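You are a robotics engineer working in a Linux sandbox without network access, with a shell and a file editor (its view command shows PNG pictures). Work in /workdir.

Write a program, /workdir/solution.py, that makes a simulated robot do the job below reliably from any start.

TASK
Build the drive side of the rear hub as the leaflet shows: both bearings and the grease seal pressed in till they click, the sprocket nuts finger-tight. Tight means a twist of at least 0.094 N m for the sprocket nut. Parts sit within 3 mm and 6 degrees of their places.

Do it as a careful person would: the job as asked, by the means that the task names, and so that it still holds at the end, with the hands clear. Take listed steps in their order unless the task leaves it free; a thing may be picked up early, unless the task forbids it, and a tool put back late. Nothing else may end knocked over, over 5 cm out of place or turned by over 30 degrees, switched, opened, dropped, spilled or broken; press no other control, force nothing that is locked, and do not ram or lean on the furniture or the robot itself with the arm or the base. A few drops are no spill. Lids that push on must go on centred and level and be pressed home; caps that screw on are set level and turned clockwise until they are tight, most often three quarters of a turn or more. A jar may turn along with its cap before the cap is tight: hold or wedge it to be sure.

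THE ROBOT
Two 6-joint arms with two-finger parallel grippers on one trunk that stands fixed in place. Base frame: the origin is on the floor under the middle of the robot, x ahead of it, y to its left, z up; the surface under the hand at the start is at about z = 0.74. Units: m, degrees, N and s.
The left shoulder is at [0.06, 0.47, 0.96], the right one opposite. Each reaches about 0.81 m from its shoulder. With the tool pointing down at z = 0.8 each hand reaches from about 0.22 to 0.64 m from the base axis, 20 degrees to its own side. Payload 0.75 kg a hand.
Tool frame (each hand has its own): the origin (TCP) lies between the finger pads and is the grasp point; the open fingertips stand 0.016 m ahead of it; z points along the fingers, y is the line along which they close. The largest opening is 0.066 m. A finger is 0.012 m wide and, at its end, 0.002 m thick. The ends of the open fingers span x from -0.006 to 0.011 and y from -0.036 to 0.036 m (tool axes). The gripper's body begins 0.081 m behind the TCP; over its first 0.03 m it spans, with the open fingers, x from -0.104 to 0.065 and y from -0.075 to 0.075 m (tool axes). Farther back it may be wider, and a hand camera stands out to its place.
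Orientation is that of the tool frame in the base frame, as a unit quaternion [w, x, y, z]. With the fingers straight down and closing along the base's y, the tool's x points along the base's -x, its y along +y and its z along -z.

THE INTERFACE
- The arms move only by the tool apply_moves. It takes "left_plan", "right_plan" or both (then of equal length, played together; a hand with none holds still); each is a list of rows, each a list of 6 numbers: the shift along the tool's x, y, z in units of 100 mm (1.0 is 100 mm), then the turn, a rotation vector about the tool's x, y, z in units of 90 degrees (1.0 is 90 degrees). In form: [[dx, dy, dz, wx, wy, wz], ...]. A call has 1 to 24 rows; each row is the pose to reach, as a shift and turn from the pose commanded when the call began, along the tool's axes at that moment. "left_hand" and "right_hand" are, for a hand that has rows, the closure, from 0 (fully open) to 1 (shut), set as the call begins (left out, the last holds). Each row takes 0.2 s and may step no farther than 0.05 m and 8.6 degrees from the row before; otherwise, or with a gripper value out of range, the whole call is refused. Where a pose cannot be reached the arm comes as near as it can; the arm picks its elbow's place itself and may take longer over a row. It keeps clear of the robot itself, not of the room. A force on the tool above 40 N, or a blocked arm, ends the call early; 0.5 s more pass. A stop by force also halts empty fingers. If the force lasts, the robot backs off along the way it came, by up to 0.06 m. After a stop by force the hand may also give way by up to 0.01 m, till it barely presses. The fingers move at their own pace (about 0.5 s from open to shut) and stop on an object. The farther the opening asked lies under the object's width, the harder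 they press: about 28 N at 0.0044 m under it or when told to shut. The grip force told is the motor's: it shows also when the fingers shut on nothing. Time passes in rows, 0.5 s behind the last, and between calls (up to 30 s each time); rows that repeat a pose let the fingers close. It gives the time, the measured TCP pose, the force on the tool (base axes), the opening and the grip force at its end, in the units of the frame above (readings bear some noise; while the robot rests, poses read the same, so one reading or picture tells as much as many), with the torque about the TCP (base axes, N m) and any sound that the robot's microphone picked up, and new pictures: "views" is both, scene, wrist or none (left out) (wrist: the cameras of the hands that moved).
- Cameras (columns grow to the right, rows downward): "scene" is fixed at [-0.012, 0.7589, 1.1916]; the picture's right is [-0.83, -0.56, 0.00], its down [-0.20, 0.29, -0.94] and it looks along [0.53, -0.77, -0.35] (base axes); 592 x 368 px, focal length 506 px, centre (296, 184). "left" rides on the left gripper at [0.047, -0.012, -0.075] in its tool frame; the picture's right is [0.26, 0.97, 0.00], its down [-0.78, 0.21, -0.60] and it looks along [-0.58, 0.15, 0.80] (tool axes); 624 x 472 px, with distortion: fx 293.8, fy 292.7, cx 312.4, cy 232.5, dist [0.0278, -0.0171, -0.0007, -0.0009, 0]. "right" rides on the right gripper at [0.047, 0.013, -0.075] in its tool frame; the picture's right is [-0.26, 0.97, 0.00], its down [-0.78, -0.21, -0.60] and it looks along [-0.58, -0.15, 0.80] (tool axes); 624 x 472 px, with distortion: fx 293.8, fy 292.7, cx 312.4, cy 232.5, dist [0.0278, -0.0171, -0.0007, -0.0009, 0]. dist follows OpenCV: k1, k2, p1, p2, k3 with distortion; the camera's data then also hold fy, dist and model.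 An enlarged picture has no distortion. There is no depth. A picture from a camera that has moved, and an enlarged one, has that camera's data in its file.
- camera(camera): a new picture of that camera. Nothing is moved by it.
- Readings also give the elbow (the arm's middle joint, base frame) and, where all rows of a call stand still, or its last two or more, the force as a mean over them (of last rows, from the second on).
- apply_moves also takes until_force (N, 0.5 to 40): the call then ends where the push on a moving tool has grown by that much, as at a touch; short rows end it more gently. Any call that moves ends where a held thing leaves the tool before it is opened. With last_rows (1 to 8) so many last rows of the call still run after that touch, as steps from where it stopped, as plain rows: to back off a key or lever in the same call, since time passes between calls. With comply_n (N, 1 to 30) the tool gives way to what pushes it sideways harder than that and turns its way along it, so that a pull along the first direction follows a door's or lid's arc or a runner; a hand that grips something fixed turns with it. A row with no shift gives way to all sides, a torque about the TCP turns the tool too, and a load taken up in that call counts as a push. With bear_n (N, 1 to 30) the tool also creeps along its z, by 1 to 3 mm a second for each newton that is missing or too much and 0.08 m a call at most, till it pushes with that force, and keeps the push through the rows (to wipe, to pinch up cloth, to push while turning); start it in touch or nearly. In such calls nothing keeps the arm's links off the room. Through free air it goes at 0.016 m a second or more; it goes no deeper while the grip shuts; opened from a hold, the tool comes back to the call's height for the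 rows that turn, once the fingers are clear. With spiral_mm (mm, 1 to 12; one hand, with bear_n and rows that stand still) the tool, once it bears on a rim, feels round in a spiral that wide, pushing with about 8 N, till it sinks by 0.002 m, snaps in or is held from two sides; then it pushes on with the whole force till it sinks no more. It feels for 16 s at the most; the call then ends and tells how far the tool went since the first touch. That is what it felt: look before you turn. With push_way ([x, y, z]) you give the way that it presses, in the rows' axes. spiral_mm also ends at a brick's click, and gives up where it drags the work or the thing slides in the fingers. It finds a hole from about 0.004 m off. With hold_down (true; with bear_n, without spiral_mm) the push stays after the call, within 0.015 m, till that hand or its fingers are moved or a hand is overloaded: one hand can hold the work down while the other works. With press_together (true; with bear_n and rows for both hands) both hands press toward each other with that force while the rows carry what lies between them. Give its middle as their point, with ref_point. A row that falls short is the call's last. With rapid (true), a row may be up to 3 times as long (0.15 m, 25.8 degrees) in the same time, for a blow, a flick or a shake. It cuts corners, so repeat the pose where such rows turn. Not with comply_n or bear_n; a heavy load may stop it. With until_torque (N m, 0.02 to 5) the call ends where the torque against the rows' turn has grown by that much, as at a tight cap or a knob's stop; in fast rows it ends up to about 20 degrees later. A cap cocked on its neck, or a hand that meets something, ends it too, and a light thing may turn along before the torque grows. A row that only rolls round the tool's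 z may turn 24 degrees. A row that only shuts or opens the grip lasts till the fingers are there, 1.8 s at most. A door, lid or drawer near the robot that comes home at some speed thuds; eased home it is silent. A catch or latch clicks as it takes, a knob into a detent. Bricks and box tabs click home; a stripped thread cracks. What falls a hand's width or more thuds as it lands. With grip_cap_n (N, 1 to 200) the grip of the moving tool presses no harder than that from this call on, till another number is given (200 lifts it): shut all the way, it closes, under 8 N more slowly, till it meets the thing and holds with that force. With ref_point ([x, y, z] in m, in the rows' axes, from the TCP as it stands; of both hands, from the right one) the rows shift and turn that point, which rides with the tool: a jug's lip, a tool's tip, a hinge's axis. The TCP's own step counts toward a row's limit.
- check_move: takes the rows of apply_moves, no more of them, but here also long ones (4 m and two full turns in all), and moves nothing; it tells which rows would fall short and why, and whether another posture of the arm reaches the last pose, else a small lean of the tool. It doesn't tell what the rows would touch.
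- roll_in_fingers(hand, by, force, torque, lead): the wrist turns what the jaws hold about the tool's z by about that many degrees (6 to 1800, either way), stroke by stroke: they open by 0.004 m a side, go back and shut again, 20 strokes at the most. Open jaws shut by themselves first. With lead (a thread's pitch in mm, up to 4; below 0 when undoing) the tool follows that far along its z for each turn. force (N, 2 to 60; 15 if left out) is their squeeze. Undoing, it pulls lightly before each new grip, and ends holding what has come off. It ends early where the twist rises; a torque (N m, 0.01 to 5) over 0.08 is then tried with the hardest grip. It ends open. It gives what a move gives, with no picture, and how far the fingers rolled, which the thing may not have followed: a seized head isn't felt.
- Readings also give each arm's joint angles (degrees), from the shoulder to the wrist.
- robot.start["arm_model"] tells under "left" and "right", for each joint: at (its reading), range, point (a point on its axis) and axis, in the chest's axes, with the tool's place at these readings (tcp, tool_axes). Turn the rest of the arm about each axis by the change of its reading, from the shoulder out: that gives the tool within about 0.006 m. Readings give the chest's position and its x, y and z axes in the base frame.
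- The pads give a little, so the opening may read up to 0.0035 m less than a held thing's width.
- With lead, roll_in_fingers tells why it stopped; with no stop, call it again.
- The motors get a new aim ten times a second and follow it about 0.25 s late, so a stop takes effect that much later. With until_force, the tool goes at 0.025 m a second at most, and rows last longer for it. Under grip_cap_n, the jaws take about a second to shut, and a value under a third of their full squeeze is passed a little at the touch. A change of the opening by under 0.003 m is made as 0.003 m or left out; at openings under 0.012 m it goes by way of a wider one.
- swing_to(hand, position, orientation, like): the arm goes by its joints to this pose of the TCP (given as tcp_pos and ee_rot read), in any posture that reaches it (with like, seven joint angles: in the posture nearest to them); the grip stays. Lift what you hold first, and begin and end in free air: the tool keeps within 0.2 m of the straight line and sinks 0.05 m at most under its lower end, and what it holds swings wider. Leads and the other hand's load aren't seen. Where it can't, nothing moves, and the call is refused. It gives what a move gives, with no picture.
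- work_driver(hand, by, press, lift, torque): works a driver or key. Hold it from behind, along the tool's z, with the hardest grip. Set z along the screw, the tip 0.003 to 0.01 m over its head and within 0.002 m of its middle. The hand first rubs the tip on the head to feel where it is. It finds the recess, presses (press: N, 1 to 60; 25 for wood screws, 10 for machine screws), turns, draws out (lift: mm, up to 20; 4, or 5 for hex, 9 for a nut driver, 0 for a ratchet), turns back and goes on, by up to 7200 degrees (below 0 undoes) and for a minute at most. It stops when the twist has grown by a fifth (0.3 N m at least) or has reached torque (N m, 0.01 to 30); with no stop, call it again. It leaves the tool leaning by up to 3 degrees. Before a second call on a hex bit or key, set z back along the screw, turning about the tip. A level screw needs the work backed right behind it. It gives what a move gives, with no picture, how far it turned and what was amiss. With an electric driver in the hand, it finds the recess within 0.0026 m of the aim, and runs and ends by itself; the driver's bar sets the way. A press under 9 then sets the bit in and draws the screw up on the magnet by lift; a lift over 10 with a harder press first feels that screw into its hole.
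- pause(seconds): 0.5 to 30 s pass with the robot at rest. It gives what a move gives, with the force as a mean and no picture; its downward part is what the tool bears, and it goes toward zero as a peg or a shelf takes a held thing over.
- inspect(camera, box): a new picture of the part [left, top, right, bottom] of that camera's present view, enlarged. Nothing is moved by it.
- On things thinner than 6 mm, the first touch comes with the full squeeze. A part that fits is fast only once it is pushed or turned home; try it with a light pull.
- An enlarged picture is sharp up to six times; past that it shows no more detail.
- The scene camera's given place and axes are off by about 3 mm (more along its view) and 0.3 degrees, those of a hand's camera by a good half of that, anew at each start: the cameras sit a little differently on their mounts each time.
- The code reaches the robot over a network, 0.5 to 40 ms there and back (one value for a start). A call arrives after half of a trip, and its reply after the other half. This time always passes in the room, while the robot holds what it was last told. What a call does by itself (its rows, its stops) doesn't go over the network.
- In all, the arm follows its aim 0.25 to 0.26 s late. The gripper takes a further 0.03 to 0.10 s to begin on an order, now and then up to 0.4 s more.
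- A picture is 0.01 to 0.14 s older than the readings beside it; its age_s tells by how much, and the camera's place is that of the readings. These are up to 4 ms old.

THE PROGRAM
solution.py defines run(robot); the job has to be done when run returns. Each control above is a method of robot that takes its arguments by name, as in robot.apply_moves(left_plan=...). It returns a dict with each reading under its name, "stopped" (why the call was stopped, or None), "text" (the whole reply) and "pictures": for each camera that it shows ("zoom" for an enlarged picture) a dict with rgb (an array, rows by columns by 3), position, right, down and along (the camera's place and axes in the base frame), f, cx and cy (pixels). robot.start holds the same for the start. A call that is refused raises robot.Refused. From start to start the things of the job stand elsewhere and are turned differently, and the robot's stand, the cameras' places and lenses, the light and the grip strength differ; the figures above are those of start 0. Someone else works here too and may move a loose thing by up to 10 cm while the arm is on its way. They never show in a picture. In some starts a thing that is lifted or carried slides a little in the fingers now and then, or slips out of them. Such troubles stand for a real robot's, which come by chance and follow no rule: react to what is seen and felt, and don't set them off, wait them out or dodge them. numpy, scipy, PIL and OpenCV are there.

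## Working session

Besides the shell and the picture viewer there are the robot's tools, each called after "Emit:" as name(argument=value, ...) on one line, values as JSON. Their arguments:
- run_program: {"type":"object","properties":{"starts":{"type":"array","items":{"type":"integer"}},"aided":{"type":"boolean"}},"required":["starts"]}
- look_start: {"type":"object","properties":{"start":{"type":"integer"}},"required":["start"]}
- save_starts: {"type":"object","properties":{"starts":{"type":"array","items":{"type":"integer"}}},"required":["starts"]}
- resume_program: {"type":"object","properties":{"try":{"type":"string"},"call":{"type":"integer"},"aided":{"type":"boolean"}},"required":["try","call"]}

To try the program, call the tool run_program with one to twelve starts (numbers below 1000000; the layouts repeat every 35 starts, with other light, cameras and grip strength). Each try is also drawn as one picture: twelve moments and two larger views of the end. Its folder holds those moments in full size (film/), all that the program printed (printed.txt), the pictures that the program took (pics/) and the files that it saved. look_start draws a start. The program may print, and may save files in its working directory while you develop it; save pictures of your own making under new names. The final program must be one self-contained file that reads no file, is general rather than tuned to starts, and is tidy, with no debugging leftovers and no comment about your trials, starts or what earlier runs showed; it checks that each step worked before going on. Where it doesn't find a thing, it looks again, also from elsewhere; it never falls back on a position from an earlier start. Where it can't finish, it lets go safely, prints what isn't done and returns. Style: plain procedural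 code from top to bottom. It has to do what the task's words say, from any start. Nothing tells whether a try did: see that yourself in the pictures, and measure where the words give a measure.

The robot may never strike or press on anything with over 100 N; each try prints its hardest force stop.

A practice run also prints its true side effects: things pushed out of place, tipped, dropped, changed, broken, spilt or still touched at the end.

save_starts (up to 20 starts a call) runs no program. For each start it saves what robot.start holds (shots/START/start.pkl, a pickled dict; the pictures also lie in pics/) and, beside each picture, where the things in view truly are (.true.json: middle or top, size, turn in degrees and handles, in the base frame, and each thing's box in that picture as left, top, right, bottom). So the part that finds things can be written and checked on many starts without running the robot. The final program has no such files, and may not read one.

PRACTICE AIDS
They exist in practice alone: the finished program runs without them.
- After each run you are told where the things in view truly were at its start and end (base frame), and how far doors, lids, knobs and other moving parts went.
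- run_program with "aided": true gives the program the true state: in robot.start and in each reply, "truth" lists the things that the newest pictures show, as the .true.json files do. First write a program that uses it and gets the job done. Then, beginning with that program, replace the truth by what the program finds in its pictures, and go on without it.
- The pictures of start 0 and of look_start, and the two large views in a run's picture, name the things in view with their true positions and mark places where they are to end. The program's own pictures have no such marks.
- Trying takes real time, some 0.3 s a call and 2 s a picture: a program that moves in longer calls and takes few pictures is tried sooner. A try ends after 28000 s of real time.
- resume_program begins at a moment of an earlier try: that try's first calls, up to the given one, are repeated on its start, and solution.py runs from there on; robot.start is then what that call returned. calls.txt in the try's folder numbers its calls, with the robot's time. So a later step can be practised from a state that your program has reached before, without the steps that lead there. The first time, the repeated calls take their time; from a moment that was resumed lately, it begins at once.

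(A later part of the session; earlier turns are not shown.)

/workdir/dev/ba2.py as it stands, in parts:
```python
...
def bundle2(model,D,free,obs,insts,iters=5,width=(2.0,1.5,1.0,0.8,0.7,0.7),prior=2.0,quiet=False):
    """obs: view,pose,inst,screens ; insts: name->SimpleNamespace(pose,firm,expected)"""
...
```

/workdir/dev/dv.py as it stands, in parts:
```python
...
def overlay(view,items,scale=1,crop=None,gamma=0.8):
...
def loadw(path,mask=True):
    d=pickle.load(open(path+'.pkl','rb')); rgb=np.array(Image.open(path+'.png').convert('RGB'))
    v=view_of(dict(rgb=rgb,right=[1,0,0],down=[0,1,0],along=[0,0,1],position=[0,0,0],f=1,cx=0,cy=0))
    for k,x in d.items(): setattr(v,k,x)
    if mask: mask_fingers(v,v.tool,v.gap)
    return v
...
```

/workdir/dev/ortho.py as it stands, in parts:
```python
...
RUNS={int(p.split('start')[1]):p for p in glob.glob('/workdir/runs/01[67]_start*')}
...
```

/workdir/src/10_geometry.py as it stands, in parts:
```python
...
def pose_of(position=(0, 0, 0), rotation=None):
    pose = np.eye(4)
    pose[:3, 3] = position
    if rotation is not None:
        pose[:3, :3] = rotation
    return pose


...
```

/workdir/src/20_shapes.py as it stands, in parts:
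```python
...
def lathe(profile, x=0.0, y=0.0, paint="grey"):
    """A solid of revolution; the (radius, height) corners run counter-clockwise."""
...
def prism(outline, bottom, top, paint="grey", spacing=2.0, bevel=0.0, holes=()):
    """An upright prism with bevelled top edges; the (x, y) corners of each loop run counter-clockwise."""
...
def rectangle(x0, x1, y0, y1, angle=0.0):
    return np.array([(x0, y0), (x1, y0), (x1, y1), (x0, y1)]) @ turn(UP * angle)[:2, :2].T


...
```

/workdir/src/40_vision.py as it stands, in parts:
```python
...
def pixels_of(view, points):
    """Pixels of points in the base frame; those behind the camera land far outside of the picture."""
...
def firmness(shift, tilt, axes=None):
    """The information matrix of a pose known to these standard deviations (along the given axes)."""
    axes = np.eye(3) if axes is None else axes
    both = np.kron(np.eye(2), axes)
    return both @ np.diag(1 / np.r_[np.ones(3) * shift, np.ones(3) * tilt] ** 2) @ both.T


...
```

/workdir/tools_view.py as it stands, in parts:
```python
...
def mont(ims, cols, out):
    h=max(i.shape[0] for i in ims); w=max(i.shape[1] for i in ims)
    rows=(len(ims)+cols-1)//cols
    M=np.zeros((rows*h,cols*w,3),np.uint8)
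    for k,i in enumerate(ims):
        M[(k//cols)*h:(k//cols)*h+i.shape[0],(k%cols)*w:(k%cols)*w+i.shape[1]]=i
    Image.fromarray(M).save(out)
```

```bash
cd /workdir; cat src/50_arm.py src/60_motion.py
```

```text
# ---------------------------------------------------------------- the arms' geometry
# An arm has two chains: `told` gives poses as the robot reads them, and `true` gives them in the frame of the
# work, whose origin lies on the tray under the hub's spindle.

HANDS = ("left", "right")
LOW_JOINTS = np.array([-120, -60, 12, -165, 14, -166]) * DEG
HIGH_JOINTS = np.array([120, 78, 150, 165, 121, 166]) * DEG


def links_of(chain, joints):
    """Elbow, wrist, tool pose and joint axes. The joints are waist, shoulder, elbow, forearm, wrist and hand."""
    waist, shoulder, elbow, forearm, wrist, hand = np.moveaxis(joints + chain.offsets, -1, 0)
    plane = chain.axes @ spin(2, waist)
    upper, lower = plane @ spin(1, shoulder), plane @ spin(1, shoulder + elbow)
    rolled = lower @ spin(2, forearm)
    tool = np.zeros(plane.shape[:-2] + (4, 4))
    tool[..., :3, :3] = rolled @ spin(1, wrist) @ spin(2, hand)
    at_elbow = chain.shoulder + chain.lengths[0] * upper[..., 2]
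    at_wrist = at_elbow + chain.lengths[1] * lower[..., 2]
    tool[..., :3, 3] = at_wrist + chain.lengths[2] * tool[..., :3, 2]
    tool[..., 3, 3] = 1
    axes = np.stack([plane[..., 2], plane[..., 1], plane[..., 1], lower[..., 2], rolled[..., 1], tool[..., :3, 2]], -2)
    return at_elbow, at_wrist, tool, axes


def tool_at(chain, joints):
    return links_of(chain, joints)[2]


def jacobian(chain, joints, point=None):
    """Shift (of the TCP or another point of the hand) and turn per turn of each joint."""
    elbow, wrist, tool, axes = links_of(chain, joints)
    pivots = np.array([chain.shoulder, chain.shoulder, elbow, wrist, wrist, wrist])
    return np.c_[np.cross(axes, (tool[:3, 3] if point is None else point) - pivots), axes].T


def joints_for(chain, tools):
    """The joint angles for any array of tool poses; out of reach they leave the joints' ranges."""
    upper, lower, hand = chain.lengths
    reach = (tools[..., :3, 3] - hand * tools[..., :3, 2] - chain.shoulder) @ chain.axes
    waist = np.arctan2(reach[..., 1], reach[..., 0])
    elbow = np.arccos(np.clip(((reach ** 2).sum(-1) - upper ** 2 - lower ** 2) / (2 * upper * lower), -1, 1))
    shoulder = (np.arctan2(np.hypot(reach[..., 0], reach[..., 1]), reach[..., 2])
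                - np.arctan2(lower * np.sin(elbow), upper + lower * np.cos(elbow)))
    rest = np.swapaxes(chain.axes @ spin(2, waist) @ spin(1, shoulder + elbow), -1, -2) @ tools[..., :3, :3]
    return np.stack([waist, shoulder, elbow, np.arctan2(rest[..., 1, 2], rest[..., 0, 2]),
                     np.arccos(np.clip(rest[..., 2, 2], -1, 1)), np.arctan2(rest[..., 2, 1], -rest[..., 2, 0])],
                    -1) - chain.offsets


def joint_margin(joints):
    return np.minimum(joints - LOW_JOINTS, HIGH_JOINTS - joints).min(-1)


def read_pose(reply, hand):
    w, x, y, z = reply[hand + "_ee_rot"]
    return pose_of(reply[hand + "_tcp_pos"], Rotation.from_quat([x, y, z, w]).as_matrix())


def new_arm(start, hand):
    model = start["arm_model"][hand]
    points = np.array(model["point"] + [model["tcp"]])[[1, 3, 5, 7]] + start["chest position"]
    told = SimpleNamespace(axes=np.eye(3), shoulder=points[0], offsets=np.zeros(6),
                           lengths=np.linalg.norm(np.diff(points, axis=0), axis=1))
    joints = joints_for(told, pose_of(points[-1], Rotation.from_matrix(np.array(model["tool_axes"]).T).as_matrix()))
    signs = np.sign((links_of(told, joints)[3] * np.delete(model["axis"], 2, 0)).sum(1))
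    return SimpleNamespace(hand=hand, told=told, true=SimpleNamespace(**vars(told)), signs=signs,
                           zeros=joints - signs * np.delete(model["at"], 2) * DEG)


def read_joints(arm, reply):
    """The joint angles, refined by the finer reading of the tool's pose."""
    joints = arm.zeros + arm.signs * np.delete(reply[arm.hand + "_joint angles"], 2) * DEG
    weights = np.r_[np.ones(3) / (0.1 * MM), np.ones(3) / (0.05 * DEG)]
    slopes = jacobian(arm.told, joints) * weights[:, None]
    miss = step_between(tool_at(arm.told, joints), read_pose(reply, arm.hand)) * weights
    return joints + np.linalg.solve(slopes.T @ slopes + np.eye(6) / (0.035 * DEG) ** 2, slopes.T @ miss)


# ---------------------------------------------------------------- moving a soft arm

WIDEST = 66 * MM
STIFFNESS = np.array([0.75, 4.6, 3.96, 0.18, 0.65, 0.18]) / DEG
cell = SimpleNamespace()


def command(name, **arguments):
    reply = getattr(cell.robot, name)(**arguments)
    take_readings(reply)
    return reply


def take_readings(reply):
    for arm in cell.arms:
        arm.joints = read_joints(arm, reply)
        arm.gap = reply[arm.hand + "_finger_gap"]
        arm.wrench = np.r_[reply[arm.hand + "_wrist_force"], reply[arm.hand + "_wrist_torque"]]


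def tool_of(arm, joints=None):
    """Where the tool truly is at these readings of the joints."""
    return tool_at(arm.true, arm.joints if joints is None else joints)


def dead_band(arm, joints):
    """Middle and half width of the band in which each joint rests off its aim, from its sag and its friction."""
    elbow, wrist, tool, _ = links_of(arm.told, joints)
    load = -0.9 * sum(jacobian(arm.told, joints, point)[2] * (np.arange(6) < count) for point, count in (
        ((arm.told.shoulder + elbow) / 2, 2), ((elbow + wrist) / 2, 3), (wrist + 0.08 * tool[:3, 2], 6)))
    middle = np.array([0, 1.55, 0.9, 9.8, 1.3, 0]) * load * DEG
    if arm.held:
        weight = KINDS[arm.held.kind].mass * 9.81
        middle -= weight * jacobian(arm.told, joints, (tool @ arm.grasp)[:3, 3])[2] / STIFFNESS
    return middle + arm.bias, np.array([0.16, 0.2 + 0.75 * abs(load[1]), 0.36, 0.17, 0.19, 0.15]) * DEG


def spaced(arm, corners, pace):
    """Joint angles along a path, about `pace` apart at the tool; the first corner is left out."""
    path = []
    for start, end in zip(corners, corners[1:]):
        tools = tool_at(arm.told, start + np.linspace(0, 1, 9)[:, None] * (end - start))
        steps = np.array([step_between(a, b) for a, b in zip(tools, tools[1:])]) * 8
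        count = math.ceil(max(np.linalg.norm(steps[:, :3], axis=1).max() / pace, 1e-3,
                              np.linalg.norm(steps[:, 3:], axis=1).max() / (7.8 * DEG)))
        path += [start + (end - start) * (k + 1) / count for k in range(count)]
    return path


def play(arm, aims, **options):
    """Send joint aims as rows. The rows are rounded as the robot rounds them, which keeps its aim known."""
    aims = spaced(arm, [joints_for(arm.told, arm.aim)] + list(aims), 46 * MM)
    for part in np.array_split(aims, math.ceil(len(aims) / 24)):
        rows = []
        for step in inverse(arm.aim) @ tool_at(arm.told, part):
            twist = np.round(turn_vector(step[:3, :3]) / (90 * DEG), 3)
            rotation = turn(twist * 90 * DEG)
            shift = np.round((step[:3, 3] + arm.told.lengths[2] * (rotation[:, 2] - step[:3, 2])) * 10, 3)
            rows.append(shift.tolist() + twist.tolist())
        reply = command("apply_moves", views="none", **{arm.hand + "_plan": rows}, **options)
        arm.aim = arm.aim @ pose_of(shift / 10, rotation)
        arm.heard += reply["text"].lower().count("click")
        if reply["stopped"]:
            arm.bias, arm.astray = np.zeros(6), True
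            arm.aim = tool_at(arm.told, arm.joints - dead_band(arm, arm.joints)[0])
            return False
    return True


def follow(arm, path, free=True, **options):
    """Take the joints along a path of readings, leading each through its dead band; in free air, learn the bands."""
    aims, previous = [], arm.joints
    lead = joints_for(arm.told, arm.aim) - arm.joints + dead_band(arm, arm.joints)[0]
    for joints in path:
        middle, half = dead_band(arm, joints)
        way = (joints - previous) / (0.03 * DEG)
        lead = lead + np.minimum(np.abs(way), 1) * (np.sign(way) * half - lead)
        aims.append(joints - middle + lead)
        before, previous = previous, joints
    start = arm.joints
    done = play(arm, aims, **options)
    if done and free:
        middle, half = dead_band(arm, arm.joints)
        lag = arm.joints - joints_for(arm.told, arm.aim) - middle
        slid = (np.abs(way) > 1) & ((arm.joints - (start if len(path) == 1 else before)) * np.sign(way) > 0.05 * DEG)
        arm.bias = arm.bias + lag - np.where(slid, -np.sign(way) * half, np.clip(lag, -half, half))
    return done


def correction(arm, goal, point):
    """The miss of a point of the tool from its goal, and joint steps that mend it with little use of the elbow."""
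    tool = tool_of(arm)
    miss = np.r_[carry(goal, point) - carry(tool, point), turn_vector(goal[:3, :3] @ tool[:3, :3].T)]
    weights = np.r_[np.ones(3) / (0.2 * MM), np.ones(3) / (0.4 * DEG)]
    slopes = jacobian(arm.true, arm.joints, carry(tool, point)) * weights[:, None]
    damping = np.diag(1 / (np.array([2, 2, 0.6, 2, 2, 1]) * DEG) ** 2)
    return miss, np.linalg.solve(slopes.T @ slopes + damping, slopes.T @ (miss * weights))


def settle(arm, goal, point=(0, 0, 0.012), aside=0.5 * MM, along=1.0 * MM, tries=7):
    """Close in on a pose until a point of the tool is within `aside` across and `along` in height."""
    for attempt in range(tries + 1):
        miss, step = correction(arm, goal, point)
        if np.hypot(*miss[:2]) < aside and abs(miss[2]) < along and np.linalg.norm(miss[3:]) < 1.2 * DEG:
            return True
        if attempt == tries or not follow(arm, [np.clip(arm.joints + step, LOW_JOINTS - 4 * DEG, HIGH_JOINTS + 3 * DEG)]):
            return False


def within_reach(arm, tool):
    """Joint readings for a pose, drawn in toward the shoulder if the arm is too short."""
    upper, lower, hand = arm.true.lengths
    reach = tool[:3, 3] - hand * tool[:3, 2] - arm.true.shoulder
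    longest = upper ** 2 + lower ** 2 + 2 * upper * lower * math.cos(LOW_JOINTS[2] + arm.true.offsets[2])
    excess = max(0.0, math.hypot(*reach[:2]) - math.sqrt(longest - reach[2] ** 2))
    return np.clip(joints_for(arm.true, shifted(tool, -excess * heading(bearing_of(reach)))), LOW_JOINTS, HIGH_JOINTS)


def slide(arm, goal, pace=20 * MM, free=True, **options):
    """Move the tool in a straight line."""
    start = tool_of(arm)
    step = step_between(start, goal)
    count = math.ceil(max(np.linalg.norm(step[:3]) / pace, np.linalg.norm(step[3:]) / (7 * DEG), 1e-3))
    path = [within_reach(arm, nudged(start, step * (k + 1) / count)) for k in range(count)]
    return follow(arm, path, free, **options)


def grip(arm, gap, force=200):
    options = {arm.hand + "_plan": [[0] * 6], arm.hand + "_hand": float(np.clip(1 - gap / WIDEST, 0, 1))}
    command("apply_moves", views="none", grip_cap_n=force, **options)


def room_for(tools, balls, bodies, enough=12 * MM):
    """The clearance of balls that ride on the tool, for an array of tool poses."""
    clouds = balls[:, :3] @ np.swapaxes(tools[:, :3, :3], 1, 2) + tools[:, None, :3, 3]
    table = (clouds[..., 2] - balls[:, 3]).min(1) - TABLE
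    return np.minimum(table, clearance(clouds, balls[:, 3], bodies, enough))


def moving_balls(arm):
    balls = hand_cloud(arm.gap)
    if arm.held:
        points = carry(arm.grasp, KINDS[arm.held.kind].skin)
        balls = np.vstack([balls, np.c_[points, np.zeros(len(points))]])
    return balls


def raised(arm, joints, balls, level):
    tool = tool_of(arm, joints)
    rise = level - (carry(tool, balls[:, :3])[:, 2] - balls[:, 3]).min()
    return within_reach(arm, shifted(tool, UP * rise)) if rise > 0 else joints


def travel(arm, goal, **options):
    """Take the arm to these joint readings over everything in between."""
    arm.parked = False
    balls, bodies = moving_balls(arm), obstacles(arm.held)
    needed = min(20 * MM, room_for(tool_of(arm, np.array([arm.joints, goal])), balls, bodies, 20 * MM).min()) - 1 * MM
    straight = [arm.joints] + spaced(arm, [arm.joints, goal], 40 * MM)
    for level in TABLE + np.array([0, 50, 80, 120, 150, 180, 210, 240]) * MM:
        corners = [arm.joints] + [raised(arm, joints, balls, level) for joints in straight] + [goal]
        corners = [joints for k, joints in enumerate(corners) if k == 0 or np.any(joints != corners[k - 1])]
        tools = tool_of(arm, np.array(spaced(arm, corners, 15 * MM) + [goal]))
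        away = np.minimum(*(np.linalg.norm(tools[:, :3, 3] - tool_of(arm, end)[:3, 3], axis=1)
                            for end in (arm.joints, goal)))
        if np.all(room_for(tools, balls, bodies, 20 * MM) > np.minimum(needed + 0.2 * away, 19 * MM)):
            break
    arm.bias = arm.bias * (arm.astray or np.abs(goal - arm.joints).max() < 20 * DEG)
    return follow(arm, spaced(arm, corners, 42 * MM) + [goal], **options)


def park(arm):
    """Fold the arm away on its own side; a swing there also makes its aim known again."""
    joints = np.array([-8 * np.sign(arm.told.shoulder[1]), -8, 95, 0, 85, np.clip(arm.joints[5] / DEG, -150, 150)]) * DEG
    travel(arm, joints)
    arm.parked = True
    if arm.astray:
        tool = tool_at(arm.told, joints)
        position, (x, y, z, w) = np.round(tool[:3, 3], 3), np.round(Rotation.from_matrix(tool[:3, :3]).as_quat(), 3)
        command("swing_to", hand=arm.hand, position=position.tolist(), orientation=[float(v) for v in (w, x, y, z)])
        arm.aim = pose_of(position, Rotation.from_quat([x, y, z, w]).as_matrix())
        arm.bias, arm.astray = np.zeros(6), False


def take_turn(arm):
    for other in cell.arms:
        if other is not arm and not other.parked:
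            park(other)
```

```bash
cd /workdir; cat src/70_looking.py; cat dev/dv.py dev/xl.py dev/m.py; cat solution.py
```

```text
# ---------------------------------------------------------------- looking, and learning the arms' errors from the hub

def look(arm, centre=None, radius=0.0):
    """A picture from the hand's camera, enlarged on a ball if one is given; its pose is corrected."""
    optics, share = arm.optics, 1.0
    if centre is not None:
        optics.pose = tool_of(arm) @ arm.mount
        rim = pixels_of(optics, centre + radius * np.vstack([optics.pose[:3, :2].T, -optics.pose[:3, :2].T]))
        share = np.clip((np.ptp(rim, axis=0) / optics.size).max(), 1 / 6, 1)
    if share > 0.9:
        view = view_of(cell.robot.camera(camera=arm.hand)["pictures"][arm.hand])
    else:
        half = optics.size / 2 * share
        middle = np.clip((rim.min(0) + rim.max(0)) / 2, half, optics.size - half)
        box = [round(v) for v in np.r_[middle - half, middle + half]]
        view = view_of(cell.robot.inspect(camera=arm.hand, box=box)["pictures"]["zoom"])
    view.arm, view.gap, view.joints = arm, arm.gap, joints_for(arm.told, view.pose @ inverse(arm.told_mount))
    place_view(view)
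    mask_fingers(view, view.tool, arm.gap)
    return view


def place_view(view):
    view.tool = tool_of(view.arm, view.joints)
    view.pose = view.tool @ view.arm.mount


def viewpoints(arm, target, distances, spot=-16 * DEG):
    """Joint readings that show a point in the part of the picture that the fingers leave free, the angle of
    each line of sight from the vertical, and its length."""
    azimuth, slant, roll, distance = (grid.ravel() for grid in np.meshgrid(
        np.arange(0, 360, 20) * DEG, np.arange(0, 61, 10) * DEG, np.arange(0, 360, 20) * DEG, distances))
    sight = spin(2, azimuth) @ spin(1, math.pi - slant) @ spin(2, roll)
    cameras = np.tile(np.eye(4), (len(sight), 1, 1))
    cameras[:, :3, :3] = sight @ turn([spot, 0, 0])
    cameras[:, :3, 3] = target - sight[:, :, 2] * distance[:, None]
    tools = cameras @ inverse(arm.mount)
    joints = joints_for(arm.true, tools)
    good = (joint_margin(joints) > 3 * DEG) & (tools[:, 2, 2] < -0.5)
    return joints[good], slant[good], distance[good]


def effort(arm, joints):
    """About how long the way to these joint readings is, in metres at the tool."""
    return np.abs((joints - arm.joints) * [0.6, 0.6, 0.4, 0.33, 0.33, 0.33]).max(-1)


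def first_clear(arm, joints, cost, needed):
    """The cheapest of these joint readings at which the hand is clear of everything, or None."""
    order = np.argsort(cost)
    for batch in np.array_split(order, len(order) // 40 + 1):
        if len(batch):
            clear = room_for(tool_of(arm, joints[batch]), moving_balls(arm), obstacles(arm.held), needed) >= needed
            if clear.any():
                return joints[batch[clear.argmax()]]
    return None


def look_down_on(arm, target, distance, slant=0.0):
    """Bring the camera over a point. Tells whether a place for it was found."""
    take_turn(arm)
    joints, slants, distances = viewpoints(arm, target, distance * np.array([1, 1.15, 1.3, 1.5]))
    goal = first_clear(arm, joints, 3 * np.abs(slants - slant) + 6 * distances + 0.6 * effort(arm, joints), 60 * MM)
    return goal is not None and travel(arm, goal)


def wobble_at(view, point):
    """The covariance, about a point, of what the readings leave unknown of a camera's pose."""
    away = lever(point - view.tool[:3, 3] + view.arm.true.lengths[2] * view.tool[:3, 2])
    return away @ np.linalg.inv(firmness(0.4 * MM, 0.12 * DEG)) @ away.T


def take_sighting(view, found):
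    """Note where a view showed the hub and its tray, and work out anew the errors of that arm and its camera."""
    arm, chain = view.arm, view.arm.true
    firm = np.linalg.inv(4 * np.linalg.inv(found.firm + firmness(0.1, 1.0)) + wobble_at(view, found.pose[:3, 3]))
    arm.sightings.append((view.joints, inverse(view.pose) @ found.pose, firm))
    spread = np.r_[[0.3] * 3, np.array([0.3, 0.3, 20, 1e-3, 1, 1, 3, 2, 4]) * DEG, [1.8 * MM] * 3, [0.2 * DEG] * 3]
    for _ in range(3):
        normal = np.diag(1 / spread ** 2)
        pull = -normal @ np.r_[0, 0, 0, turn_vector(turn_onto(UP, chain.axes[:, 2]))[:2], 0, chain.offsets,
                               step_between(arm.told_mount, arm.mount)]
        for joints, seen, firm in arm.sightings:
            tool = tool_of(arm, joints)
            camera = tool @ arm.mount
            hub = camera @ seen
            slopes = np.hstack([lever(hub[:3, 3] - chain.shoulder), jacobian(chain, joints, hub[:3, 3]),
                                lever(hub[:3, 3] - camera[:3, 3]) @ np.kron(np.eye(2), tool[:3, :3])])
            miss = step_between(ORIGIN, hub)
            weight = firm / max(1.0, miss @ firm @ miss / 25) ** 0.5
            normal += slopes.T @ weight @ slopes
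            pull -= slopes.T @ weight @ miss
        step = np.linalg.solve(normal, pull)
        chain.shoulder, chain.axes = chain.shoulder + step[:3], turn(step[3:6]) @ chain.axes
        chain.offsets, arm.mount = chain.offsets + step[6:12], nudged(arm.mount, step[12:])
    place_view(view)


def search_hub(view):
    """The best fit of the hub anywhere on the table in a picture."""
    best, where = -1.0, ORIGIN
    steps = np.arange(-48, 49, 6) * MM
    shifts = np.stack(np.meshgrid(steps, steps, [0]), -1).reshape(-1, 3)
    for x, y in itertools.product(np.arange(-0.2, 0.21, 0.1), np.arange(-0.4, 0.41, 0.1)):
        pose = pose_of((x, y, 0))
        points, tangents = outline(view, HUB, pose, most=200)
        if len(points) > 60:
            normals = drawn(view, points, tangents, pose)[1]
            scores = agreement(view, pixels_of(view, carry(pose, points) + shifts[:, None]), normals, 2).mean(1)
            if scores.max() * min(1, len(points) / 200) > best:
                best, where = scores.max() * min(1, len(points) / 200), shifted(pose, shifts[scores.argmax()])
    return fit([view], HUB, where, firmness(0.02, 4 * DEG), search=10, reaches=(9, 7, 5, 3, 3))


def find_hub(arm):
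    """Look over the table from several places until the hub shows."""
    for x, y in ((0, 0), (0, -0.18), (0, 0.18), (0.1, 0), (-0.1, -0.08)):
        if look_down_on(arm, np.array([x, y, 0]), 0.4):
            view = look(arm)
            found = search_hub(view)
            if found.share > 0.55 and found.count > 200:
                for other in cell.arms:
                    if other is not arm and not other.sightings:
                        other.true.shoulder = other.true.shoulder - found.pose[:3, 3] * [1, 1, 0]
                take_sighting(view, found)
                return True
    return False


def calibrate(arm):
    """See the hub from postures that differ as much as they can."""
    top = UP * 60 * MM
    joints, slant, distance = viewpoints(arm, top, [0.22, 0.27, 0.33, 0.4])
    scale, visited, doubt = np.array([3, 3, 1.5, 1, 1.5, 0.5]), [arm.joints], 12 * MM
    for _ in range(7):
        novelty = np.min([np.linalg.norm((joints - seen) * scale, axis=1) for seen in visited], 0)
        goal = first_clear(arm, joints, 8 * distance + 0.7 * effort(arm, joints) - np.minimum(novelty, 2), 45 * MM)
        if goal is None:
            break
        visited.append(goal)
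        travel(arm, goal)
        view = look(arm, top, 85 * MM + doubt)
        found = fit([view], HUB, ORIGIN, firmness(doubt, doubt * 5), search=view.focal[0] * doubt * 10,
                    reaches=(12, 7, 4, 3))
        if found.share > 0.5 and found.count > 150:
            take_sighting(view, found)
            doubt = max(4 * MM, 0.7 * doubt)
    return len(arm.sightings) >= 4


def set_up(robot):
    cell.robot, cell.things = robot, []
    cell.arms = [new_arm(robot.start, hand) for hand in HANDS]
    take_readings(robot.start)
    for arm in cell.arms:
        arm.true.shoulder = arm.told.shoulder - [0.53, 0.05, 0.74 - TABLE]
        arm.aim, arm.astray, arm.parked = tool_at(arm.told, arm.joints), True, False
        arm.bias, arm.held, arm.heard, arm.sightings = np.zeros(6), None, 0, []
        arm.optics = view_of(robot.start["pictures"][arm.hand])
        arm.mount = arm.told_mount = inverse(arm.aim) @ arm.optics.pose
"""dev helpers: load the src modules into one namespace, draw overlays"""
import sys, glob, pickle, os, time, json
sys.path.insert(0,'/workdir'); sys.path.insert(0,'/workdir/dev')
from PIL import Image
from tools_view import mont
for _f in sorted(glob.glob('/workdir/src/*.py')):
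    exec(compile(open(_f).read(),_f,'exec'),globals())
np.set_printoptions(precision=4, suppress=True, linewidth=200, legacy='1.25')
def loadv(path):
    d=pickle.load(open(path+'.pkl','rb')); p=dict(d['pic']); p['rgb']=np.array(Image.open(path+'.png').convert('RGB'))
    v=view_of(p); v.state=d['state']; v.truth=d.get('truth'); return v
def overlay(view,items,scale=1,crop=None,gamma=0.8):
    im=(255*(view.rgb/255.)**gamma).astype(np.uint8)
    o=np.zeros(2)
    if crop is not None:
        x0,y0,x1,y1=[int(c) for c in crop]; im=cv2.getRectSubPix(im,(x1-x0,y1-y0),((x0+x1-1)/2,(y0+y1-1)/2)); o=np.array([x0,y0])
    im=cv2.resize(im,None,fx=scale,fy=scale,interpolation=cv2.INTER_CUBIC)
    cols=[(255,0,0),(0,255,0),(0,255,255),(255,0,255),(255,255,0)]
    for k,it in enumerate(items):
        pts,tan=outline(view,it[0],it[1],it[2] if len(it)>2 else (),most=3000)
        for u in pixels_of(view,carry(it[1],pts)):
            x,y=(u-o+0.5)*scale-0.5
            if 0<=x<im.shape[1]-1 and 0<=y<im.shape[0]-1: im[int(round(y)),int(round(x))]=cols[k%5]
    return im
def tcp_of(state,hand):
    q=state[hand+'_ee_rot']; return pose_of(state[hand+'_tcp_pos'],Rotation.from_quat([q[1],q[2],q[3],q[0]]).as_matrix())
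def loadw(path,mask=True):
    d=pickle.load(open(path+'.pkl','rb')); rgb=np.array(Image.open(path+'.png').convert('RGB'))
    v=view_of(dict(rgb=rgb,right=[1,0,0],down=[0,1,0],along=[0,0,1],position=[0,0,0],f=1,cx=0,cy=0))
    for k,x in d.items(): setattr(v,k,x)
    if mask: mask_fingers(v,v.tool,v.gap)
    return v
def truth_of(start):
    T={}
    for c in ('scene','left','right'):
        for t in json.load(open(f'/workdir/shots/{start}/pics/000_{c}.true.json'))['things']: T[(t['name'],)+tuple(t['centre'])]=t
    return list(T.values())
"""exploration helpers on top of src"""
from dv import *
import dv
NAMES={'distance tube':'tube','hub bearing':'hub bearing','cush rubber':'rubber','sealing ring':'O-ring','flanged sleeve':'sleeve','sprocket carrier':'carrier','carrier bearing':'carrier bearing','grease seal':'seal','axle collar':'collar','rear sprocket':'sprocket','sprocket nut':'nut','bearing driver':'driver'}
U6=np.r_[[MM]*3,[DEG]*3]
def save_view(view,name,**extra):
    Image.fromarray(view.rgb).save(name+'.png')
    pickle.dump(dict(pose=view.pose,focal=view.focal,centre=view.centre,lens=view.lens,tool=view.tool,gap=view.gap,hand=view.arm.hand,joints=view.joints,mount=view.arm.mount,told=view.arm.told_mount,**extra),open(name+'.pkl','wb'))
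def report():
    for a in cell.arms:
        if a.sightings:
            M=np.array([step_between(ORIGIN,tool_of(a,j)@a.mount@s) for j,s,f in a.sightings])
            print(a.hand,len(M),'res',np.round(M.std(0)/U6,2))
def hub_truth(truth):
    return np.r_[np.array([t for t in truth if t['name']=='sealing ring'][0]['centre'][:2])-[.07,.3],.749]
def save_cell(name):
    r=cell.robot; del cell.robot
    pickle.dump(vars(cell),open(name+'.cell','wb')); cell.robot=r
import sys; sys.path.insert(0,'/workdir/dev')
from dv import *
run,w,cols=sys.argv[1],int(sys.argv[2]),int(sys.argv[3])
fs=[f for p in sys.argv[4:] for f in sorted(glob.glob(f'/workdir/runs/{run}/{p}.png'))]
ims=[]
for f in fs:
    i=np.array(Image.open(f).convert('RGB')); i=cv2.resize((255*(i/255.)**0.8).astype(np.uint8),(w,w*i.shape[0]//i.shape[1]),interpolation=cv2.INTER_AREA)
    cv2.putText(i,os.path.basename(f)[:-4],(3,12),0,0.4,(255,255,0),1); ims.append(i)
mont(ims,cols,'/workdir/pics/m.png'); print(len(ims))
import sys; sys.path.insert(0,'/workdir/dev')
from xl import *
def run(robot):
    t0=time.time(); set_up(robot); T=robot.start['truth']; H=hub_truth(T); pickle.dump((T,H),open('truth.pkl','wb'))
    for arm in cell.arms: park(arm)
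    tg=[np.array([x,y,0]) for k,y in enumerate((.35,.175,0,-.175,-.36)) for x in (-.175,-.025,.125)[::1-2*(k%2)]]
    for arm,ks in zip(cell.arms,(range(7,-1,-1),range(8,15))):
        find_hub(arm); calibrate(arm)
        for k in ks:
            if not look_down_on(arm,tg[k],0.3): print('no view',k); continue
            save_view(look(arm,tg[k],0.12),f'sv{k:02d}',c=tg[k])
            for i,t in enumerate(T):
                c=np.array(t['centre'])-H
                if np.argmin([np.linalg.norm(c-g) for g in tg])==k and t['name'] not in('rear sprocket','sprocket carrier'):
                    save_view(look(arm,c,max(.03,np.linalg.norm(t['size'])/2+.012)),f'z{i:02d}',c=c,sv=k)
    save_cell('cal'); print(round(time.time()-t0),round(time.process_time()))
```

View /workdir/start0/pics/000_scene.png

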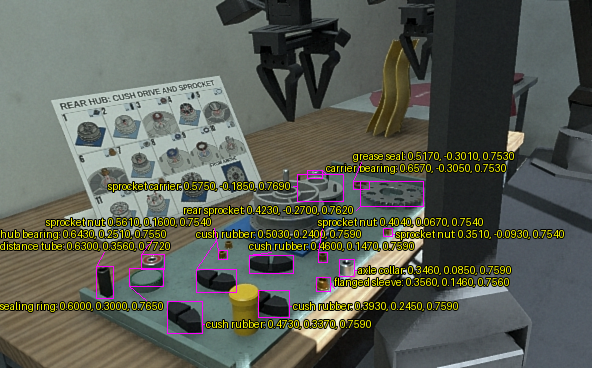

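```bash
cd /workdir; cat dev/ortho.py; cat dev/ba2.py; ls pics | head -80; ls runs/017_start1
```

```text
from dv import *
RUNS={int(p.split('start')[1]):p for p in glob.glob('/workdir/runs/01[67]_start*')}
def ortho(run,res=1.0,z=0.0):
    X,Y=np.meshgrid(np.arange(230,-280,-res)*MM,np.arange(470,-480,-res)*MM,indexing='ij'); P=np.stack([X,Y,0*X+z],-1)
    best=np.full(X.shape,9.); im=np.zeros(X.shape+(3,),np.uint8)
    for f in sorted(glob.glob(run+'/sv*.png')):
        v=loadw(f[:-4]); px=pixels_of(v,P); d=np.where(in_sight(v,px),np.linalg.norm(P-v.c,axis=-1),9.); m=d<best
        im[m]=cv2.remap(cv2.GaussianBlur(v.rgb,(0,0),0.6*res),px.astype(np.float32),None,cv2.INTER_LINEAR)[m]; best=np.minimum(best,d)
    return im
if __name__=='__main__':
    ims=[]
    for s in map(int,sys.argv[1:]):
        im=ortho(RUNS[s]); cv2.putText(im,str(s),(5,25),0,1,(255,255,0),2); ims.append(im)
    mont(ims,2,'/workdir/pics/m.png')
from dv import *
from ba import allpts
WOB=firmness(0.5*MM,0.25*DEG)
def bundle2(model,D,free,obs,insts,iters=5,width=(2.0,1.5,1.0,0.8,0.7,0.7),prior=2.0,quiet=False):
    """obs: view,pose,inst,screens ; insts: name->SimpleNamespace(pose,firm,expected)"""
    D=dict(D); names=list(insts); nf=len(free); n=nf+6*len(names)
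    for it in range(iters):
        w=width[min(it,len(width)-1)]
        S=model(D); Sd=[model({**D,k:D[k]+0.002}) for k in free]
        H=np.zeros((n,n)); H[:nf,:nf]=np.eye(nf)/prior**2; g=np.zeros(n); st=[]; sh=[]
        for i,k in enumerate(names):
            a=nf+6*i; I=insts[k]; H[a:a+6,a:a+6]+=I.firm; g[a:a+6]+=I.firm@step_between(I.pose,I.expected)
        for o in obs:
            v=o.view; eye=carry(inverse(o.pose),v.pose[:3,3]); P,T,O=allpts(S,eye)
            k=np.flatnonzero(in_sight(v,pixels_of(v,carry(o.pose,P)))); pr=P+0.15*MM*O
            k=k[~hidden_by(S,pr[k],eye)]
            for oth,tp in getattr(o,'screens',()):
                rel=inverse(tp)@o.pose; k=k[~hidden_by(oth,carry(rel,pr[k]),carry(rel,eye))]
            px,nr=drawn(v,P[k],T[k],o.pose); A=pixel_slopes(v,carry(o.pose,P[k]),nr,o.pose[:3,3])
            B=np.zeros((len(k),n))
            for j,s in enumerate(Sd):
                Pj=allpts(s,eye)[0]
                if len(Pj)==len(P): B[:,j]=((pixels_of(v,carry(o.pose,Pj[k]))-px)*nr).sum(1)/0.002
            where,wt=edges_across(v,px,nr,int(3*w+1)); vote=wt*np.exp(-.5*(where/w)**2); vote/=vote.sum(1,keepdims=True)+0.15
            tr=0.2
            W=vote.sum(1)*tr; y=(vote*where).sum(1)*tr; sh.append(np.sqrt((vote*where**2).sum()/vote.sum()))
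            a=nf+6*names.index(o.inst); r=step_between(o.pose,insts[o.inst].pose)
            Aa=A.T*W@A+WOB; Ab=A.T*W@B; Ab[:,a:a+6]-=WOB; ga=A.T@y+WOB@r; Ai=np.linalg.inv(Aa)
            H+=B.T*W@B-Ab.T@Ai@Ab; H[a:a+6,a:a+6]+=WOB; g+=B.T@y-Ab.T@Ai@ga; g[a:a+6]-=WOB@r; st.append((Ai,Ab,ga))
        x=np.linalg.solve(H,g)
        for o,(Ai,Ab,ga) in zip(obs,st): o.pose=nudged(o.pose,Ai@(ga-Ab@x))
        for j,k in enumerate(free): D[k]=round(float(D[k]+x[j]),3)
        for i,k in enumerate(names): insts[k].pose=nudged(insts[k].pose,x[nf+6*i:nf+6*i+6])
    if not quiet: print('rms %.2f'%np.mean(sh),', '.join(f'{k}={D[k]:.2f}' for k in free))
    return D
HUBT={0:(.53,0),5:(.58,0)}
def gather(name,model,D,height,starts=(0,5),run='015',yaws=(0,),inst=(1,),tilts=(0,),flip=False,lift=0):
    obs=[]; insts={}
    for s in starts:
      for ii in inst:
        fs=sorted(glob.glob(f'/workdir/runs/{run}_start{s}/{name}{ii}_*.png'))
        if not fs: continue
        vs=[loadw(f[:-4]) for f in fs]; hub=vs[0].hub
        c=vs[0].c-np.r_[HUBT[s],0.749]; S=model(D); best=None
        T=[t for t in truth_of(s) if np.allclose(t['centre'],vs[0].c)]; tl=T[0]['tilt'] if T else 0
        for yaw in (yaws if yaws else [T[0]['yaw']]):
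          for tilt in ((tl,-tl) if 3<tl<80 else (tl,)):
            p=hub@pose_of(c,spin(1,tilt*DEG)@spin(2,yaw*DEG))@pose_of((0,0,-height*MM/2))
            fs=[fit([v],S,p,firmness(.003,[2*DEG,2*DEG,6*DEG]),search=v.focal[0]*0.04,reaches=(7,5,4,3)) for v in vs]
            sc=np.mean([f.share for f in fs])
            if best is None or sc>best[0]: best=(sc,fs,p)
        key=(s,ii); p=best[2]
        for _ in range(2):
            F=[np.linalg.inv(np.linalg.inv(f.firm+firmness(.05,.5))+np.linalg.inv(WOB)) for f in best[1]]
            p=nudged(p,np.linalg.solve(sum(F)+firmness(.02,.3),sum(W@step_between(p,f.pose) for W,f in zip(F,best[1]))))
        insts[key]=SimpleNamespace(pose=p,expected=p,firm=firmness(0.02,0.3),hub=hub,c=c,h=height)
        for v in vs: obs.append(SimpleNamespace(view=v,pose=fit([v],S,p,WOB/9,search=10,reaches=(6,4,3)).pose,inst=key))
    return obs,insts
def show(model,D,obs,insts,w=460,cols=3,path='/workdir/pics/m.png',scale=1):
    ims=[overlay(o.view,[(model(D),o.pose)],scale=scale) for o in obs]
    mont(ims,cols,path)
def tell(obs,insts):
    for k,I in insts.items():
        r=np.array([step_between(I.pose,o.pose) for o in obs if o.inst==k])
        rel=inverse(I.hub)@I.pose
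        print('  ',k,'off truth',np.round((carry(rel,[0,0,I.h*MM/2])-I.c)/MM,1),'tilt %.1f'%(angle_between(rel[:3,2],UP)/DEG),'yaw %.1f'%(bearing_of(rel[:3,0])/DEG),'wobble',np.round(np.sqrt((r[:,:3]**2).sum(1).mean())/MM,2))
def ringp(D,extra=()):
    i,o,h,a,b=D['i'],D['o'],D['h'],D['ci'],D['co']
    return [(i+a,0),(o-b,0),(o,b),(o,h-b),(o-b,h)]+[(r,h) for r in extra]+[(i+a,h),(i,h-a),(i,a)]
b_axle_collar.png
b_carrier_bearing.png
b_cush_rubber.png
b_distance_tube.png
b_driver.png
b_flanged_sleeve.png
b_grease_seal.png
b_hub_bearing.png
b_rear_sprocket.png
b_sprocket_carrier.png
b_sprocket_nut.png
m.png
m2.png
m_scene.png
cal.cell
calls.txt
film
film.png
pics
printed.txt
solution.py
sv00.pkl
sv00.png
sv01.pkl
sv01.png
sv02.pkl
sv02.png
sv03.pkl
sv03.png
sv04.pkl
sv04.png
sv05.pkl
sv05.png
sv06.pkl
sv06.png
sv07.pkl
sv07.png
sv08.pkl
sv08.png
sv09.pkl
sv09.png
sv10.pkl
sv10.png
sv11.pkl
sv11.png
sv12.pkl
sv12.png
sv13.pkl
sv13.png
sv14.pkl
sv14.png
truth.pkl
z00.pkl
z00.png
z01.pkl
z01.png
z02.pkl
z02.png
z03.pkl
z03.png
z04.pkl
z04.png
z05.pkl
z05.png
z06.pkl
z06.png
z08.pkl
z08.png
z10.pkl
z10.png
z11.pkl
z11.png
z12.pkl
z12.png
z13.pkl
z13.png
z14.pkl
z14.png
z15.pkl
z15.png
```

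```bash
cd /workdir/dev; python3 ortho.py 1 9
```

```text
(no output)
```

View /workdir/pics/m.png

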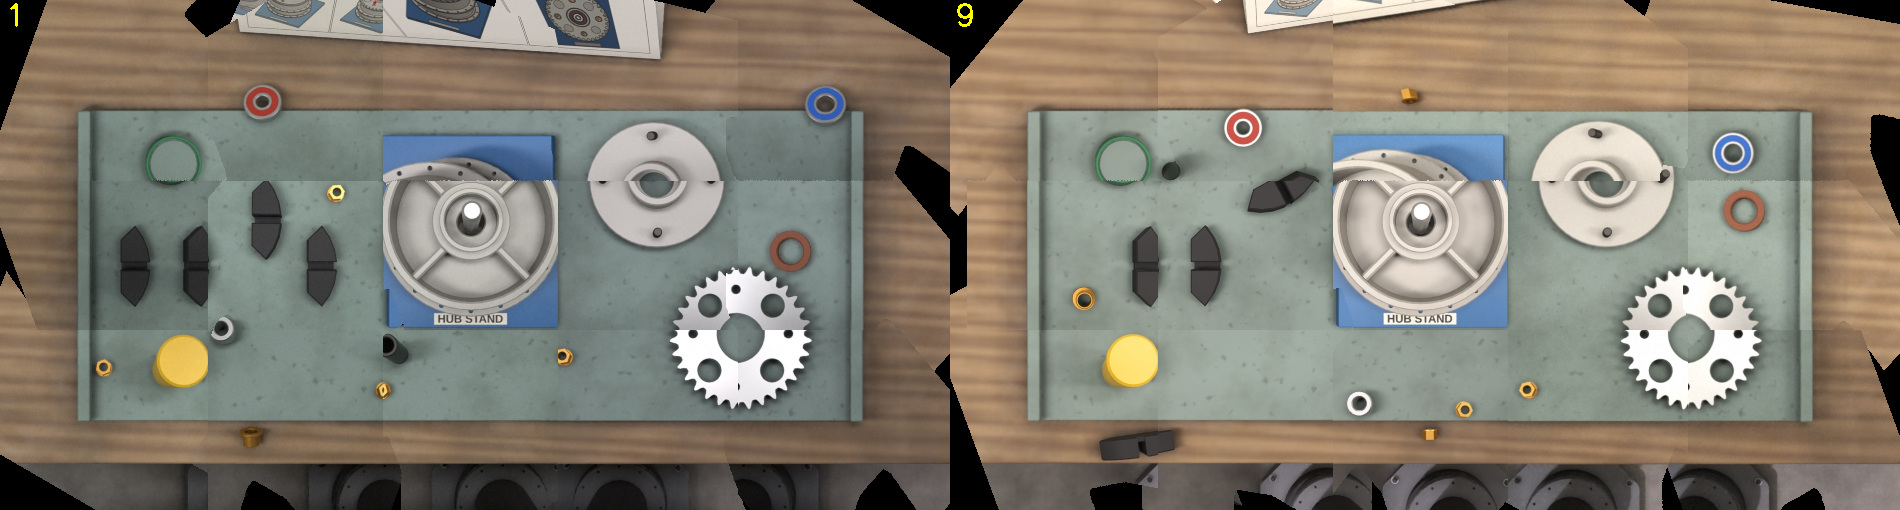

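```bash
cd /workdir/dev; cat ba.py | head -20; cat > fit4.py <<'E'
from ba2 import *
from ortho import RUNS
def model(D):
    return [prism(rectangle(D['x0'],D['x1'],-D['y'],D['y']),-D['t'],0,spacing=6.1),
            prism(rectangle(D['x0'],D['x1'],D['yi'],D['yo']),0,D['h'],spacing=4.1),
            prism(rectangle(D['x0'],D['x1'],-D['yo'],-D['yi']),0,D['h'],spacing=4.1)]
D=dict(x0=-190,x1=120,y=390,t=9,yi=378,yo=390,h=14)
ims=[]
for s,k in ((1,0),(1,2),(9,12),(9,14),(4,1),(4,13)):
    v=loadw(f'{RUNS[s]}/sv{k:02d}')
    ims.append(overlay(v,[(model(D),ORIGIN)]))
mont(ims,3,'/workdir/pics/m.png'); print(ims[0].shape)
E
python3 fit4.py
```

```text
from dv import *
def allpts(S,eye):
    P=[s.points for s in S]; T=[s.tangents for s in S]; O=[s.outward for s in S]
    for s in S:
        if s.round:
            for a,b,n in flank_lines(s,eye):
                f=(np.arange(16)[:,None]+.5)/16; P.append(a+f*(b-a)); T.append(np.tile(unit(b-a),(16,1))); O.append(np.tile(n,(16,1)))
    return np.vstack(P),np.vstack(T),np.vstack(O)
def bundle(model,D,free,obs,iters=4,width=(1.5,1.0,0.8,0.7,0.7,0.7),intr=False,prior=3.0):
    """obs: list of SimpleNamespace(view,pose,firm,screens,expected,[cam])"""
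    D=dict(D); cams=sorted({o.cam for o in obs}) if intr else []; n=len(free)+4*len(cams)
    for it in range(iters):
        w=width[min(it,len(width)-1)]
        S=model(D); Sd=[model({**D,k:D[k]+0.002}) for k in free]
        H=np.eye(n)/prior**2; g=np.zeros(n); st=[]; sh=[]
        for o in obs:
            v=o.view; eye=carry(inverse(o.pose),v.pose[:3,3]); P,T,O=allpts(S,eye)
            k=np.flatnonzero(in_sight(v,pixels_of(v,carry(o.pose,P)))); pr=P+0.15*MM*O
            k=k[~hidden_by(S,pr[k],eye)]
            for oth,tp in getattr(o,'screens',()):
(471, 624, 3)
```

View /workdir/pics/m.png

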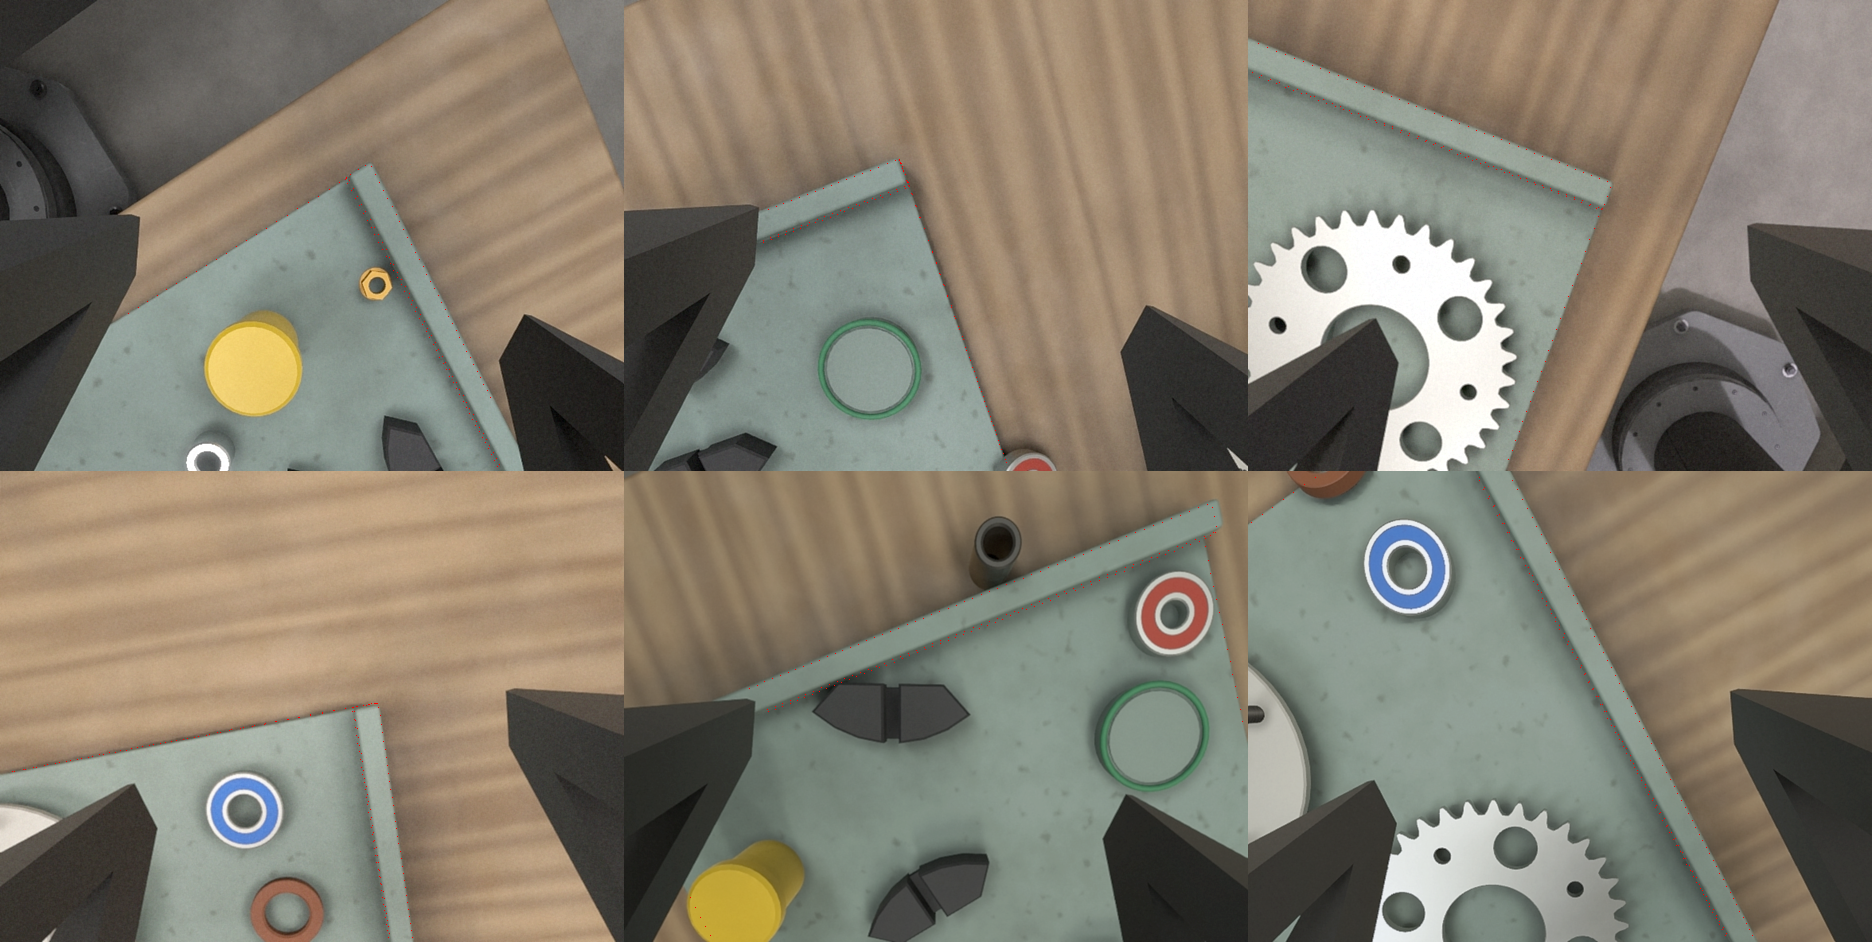

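```bash
cd /workdir/dev; cat > fit4.py <<'E'
from ba2 import *
import ba2
from ortho import RUNS
def model(D):
    return [prism(rectangle(D['x0'],D['x1'],-D['y'],D['y']),-D['t'],0,spacing=4.1),
            prism(rectangle(D['x0'],D['x1'],D['yi'],D['y']),0,D['h'],spacing=4.1),
            prism(rectangle(D['x0'],D['x1'],-D['y'],-D['yi']),0,D['h'],spacing=4.1),
            lathe([(0,0),(D['pr'],0),(D['pr'],D['ph']),(D['pi'],D['ph']),(D['pi'],D['pt']),(0,D['pt'])],70,300)]
D=dict(x0=-190,x1=120,y=390,t=9,yi=378,h=18,pr=26.5,ph=14,pi=22.5,pt=17)
obs=[];insts={}
ba2.WOB=firmness(1.2*MM,0.25*DEG)
for s in (0,1,3,4,5,9,12,13):
    for k in range(15):
        v=loadw(f'{RUNS[s]}/sv{k:02d}')
        if k in (4,7,10): continue
        insts[s,k]=SimpleNamespace(pose=pose_of(v.c),expected=pose_of(v.c),firm=firmness(1e-5,1e-5))
        obs.append(SimpleNamespace(view=v,pose=ORIGIN.copy(),inst=0))
insts={0:SimpleNamespace(pose=ORIGIN.copy(),expected=ORIGIN.copy(),firm=firmness(1e-5,1e-5))}
ba2.WOB=firmness(1.5*MM,0.3*DEG)
D=bundle2(model,D,['x0','x1','y','t','yi','h','pr','ph','pi','pt'],obs,insts,iters=6,width=(3,2,1.5,1,.8,.7),prior=3)
ims=[]
for s,k in ((1,1),(1,2),(4,1),(9,1),(5,1),(3,1)):
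    o=[o for o in obs if np.array_equal(o.view.rgb,loadw(f'{RUNS[s]}/sv{k:02d}').rgb)][0]
    c=pixels_of(o.view,np.array([.07,.3,.012]))
    ims.append(overlay(o.view,[(model(D),o.pose)],scale=3,crop=[c[0]-100,c[1]-75,c[0]+100,c[1]+75]))
mont(ims,3,'/workdir/pics/m.png')
E
time python3 fit4.py
```

```text
rms 0.43 x0=-189.83, x1=119.76, y=391.06, t=2.46, yi=379.62, h=10.25, pr=25.61, ph=14.33, pi=22.95, pt=16.95
real	0m12.144s
user	0m11.622s
sys	0m0.697s
```

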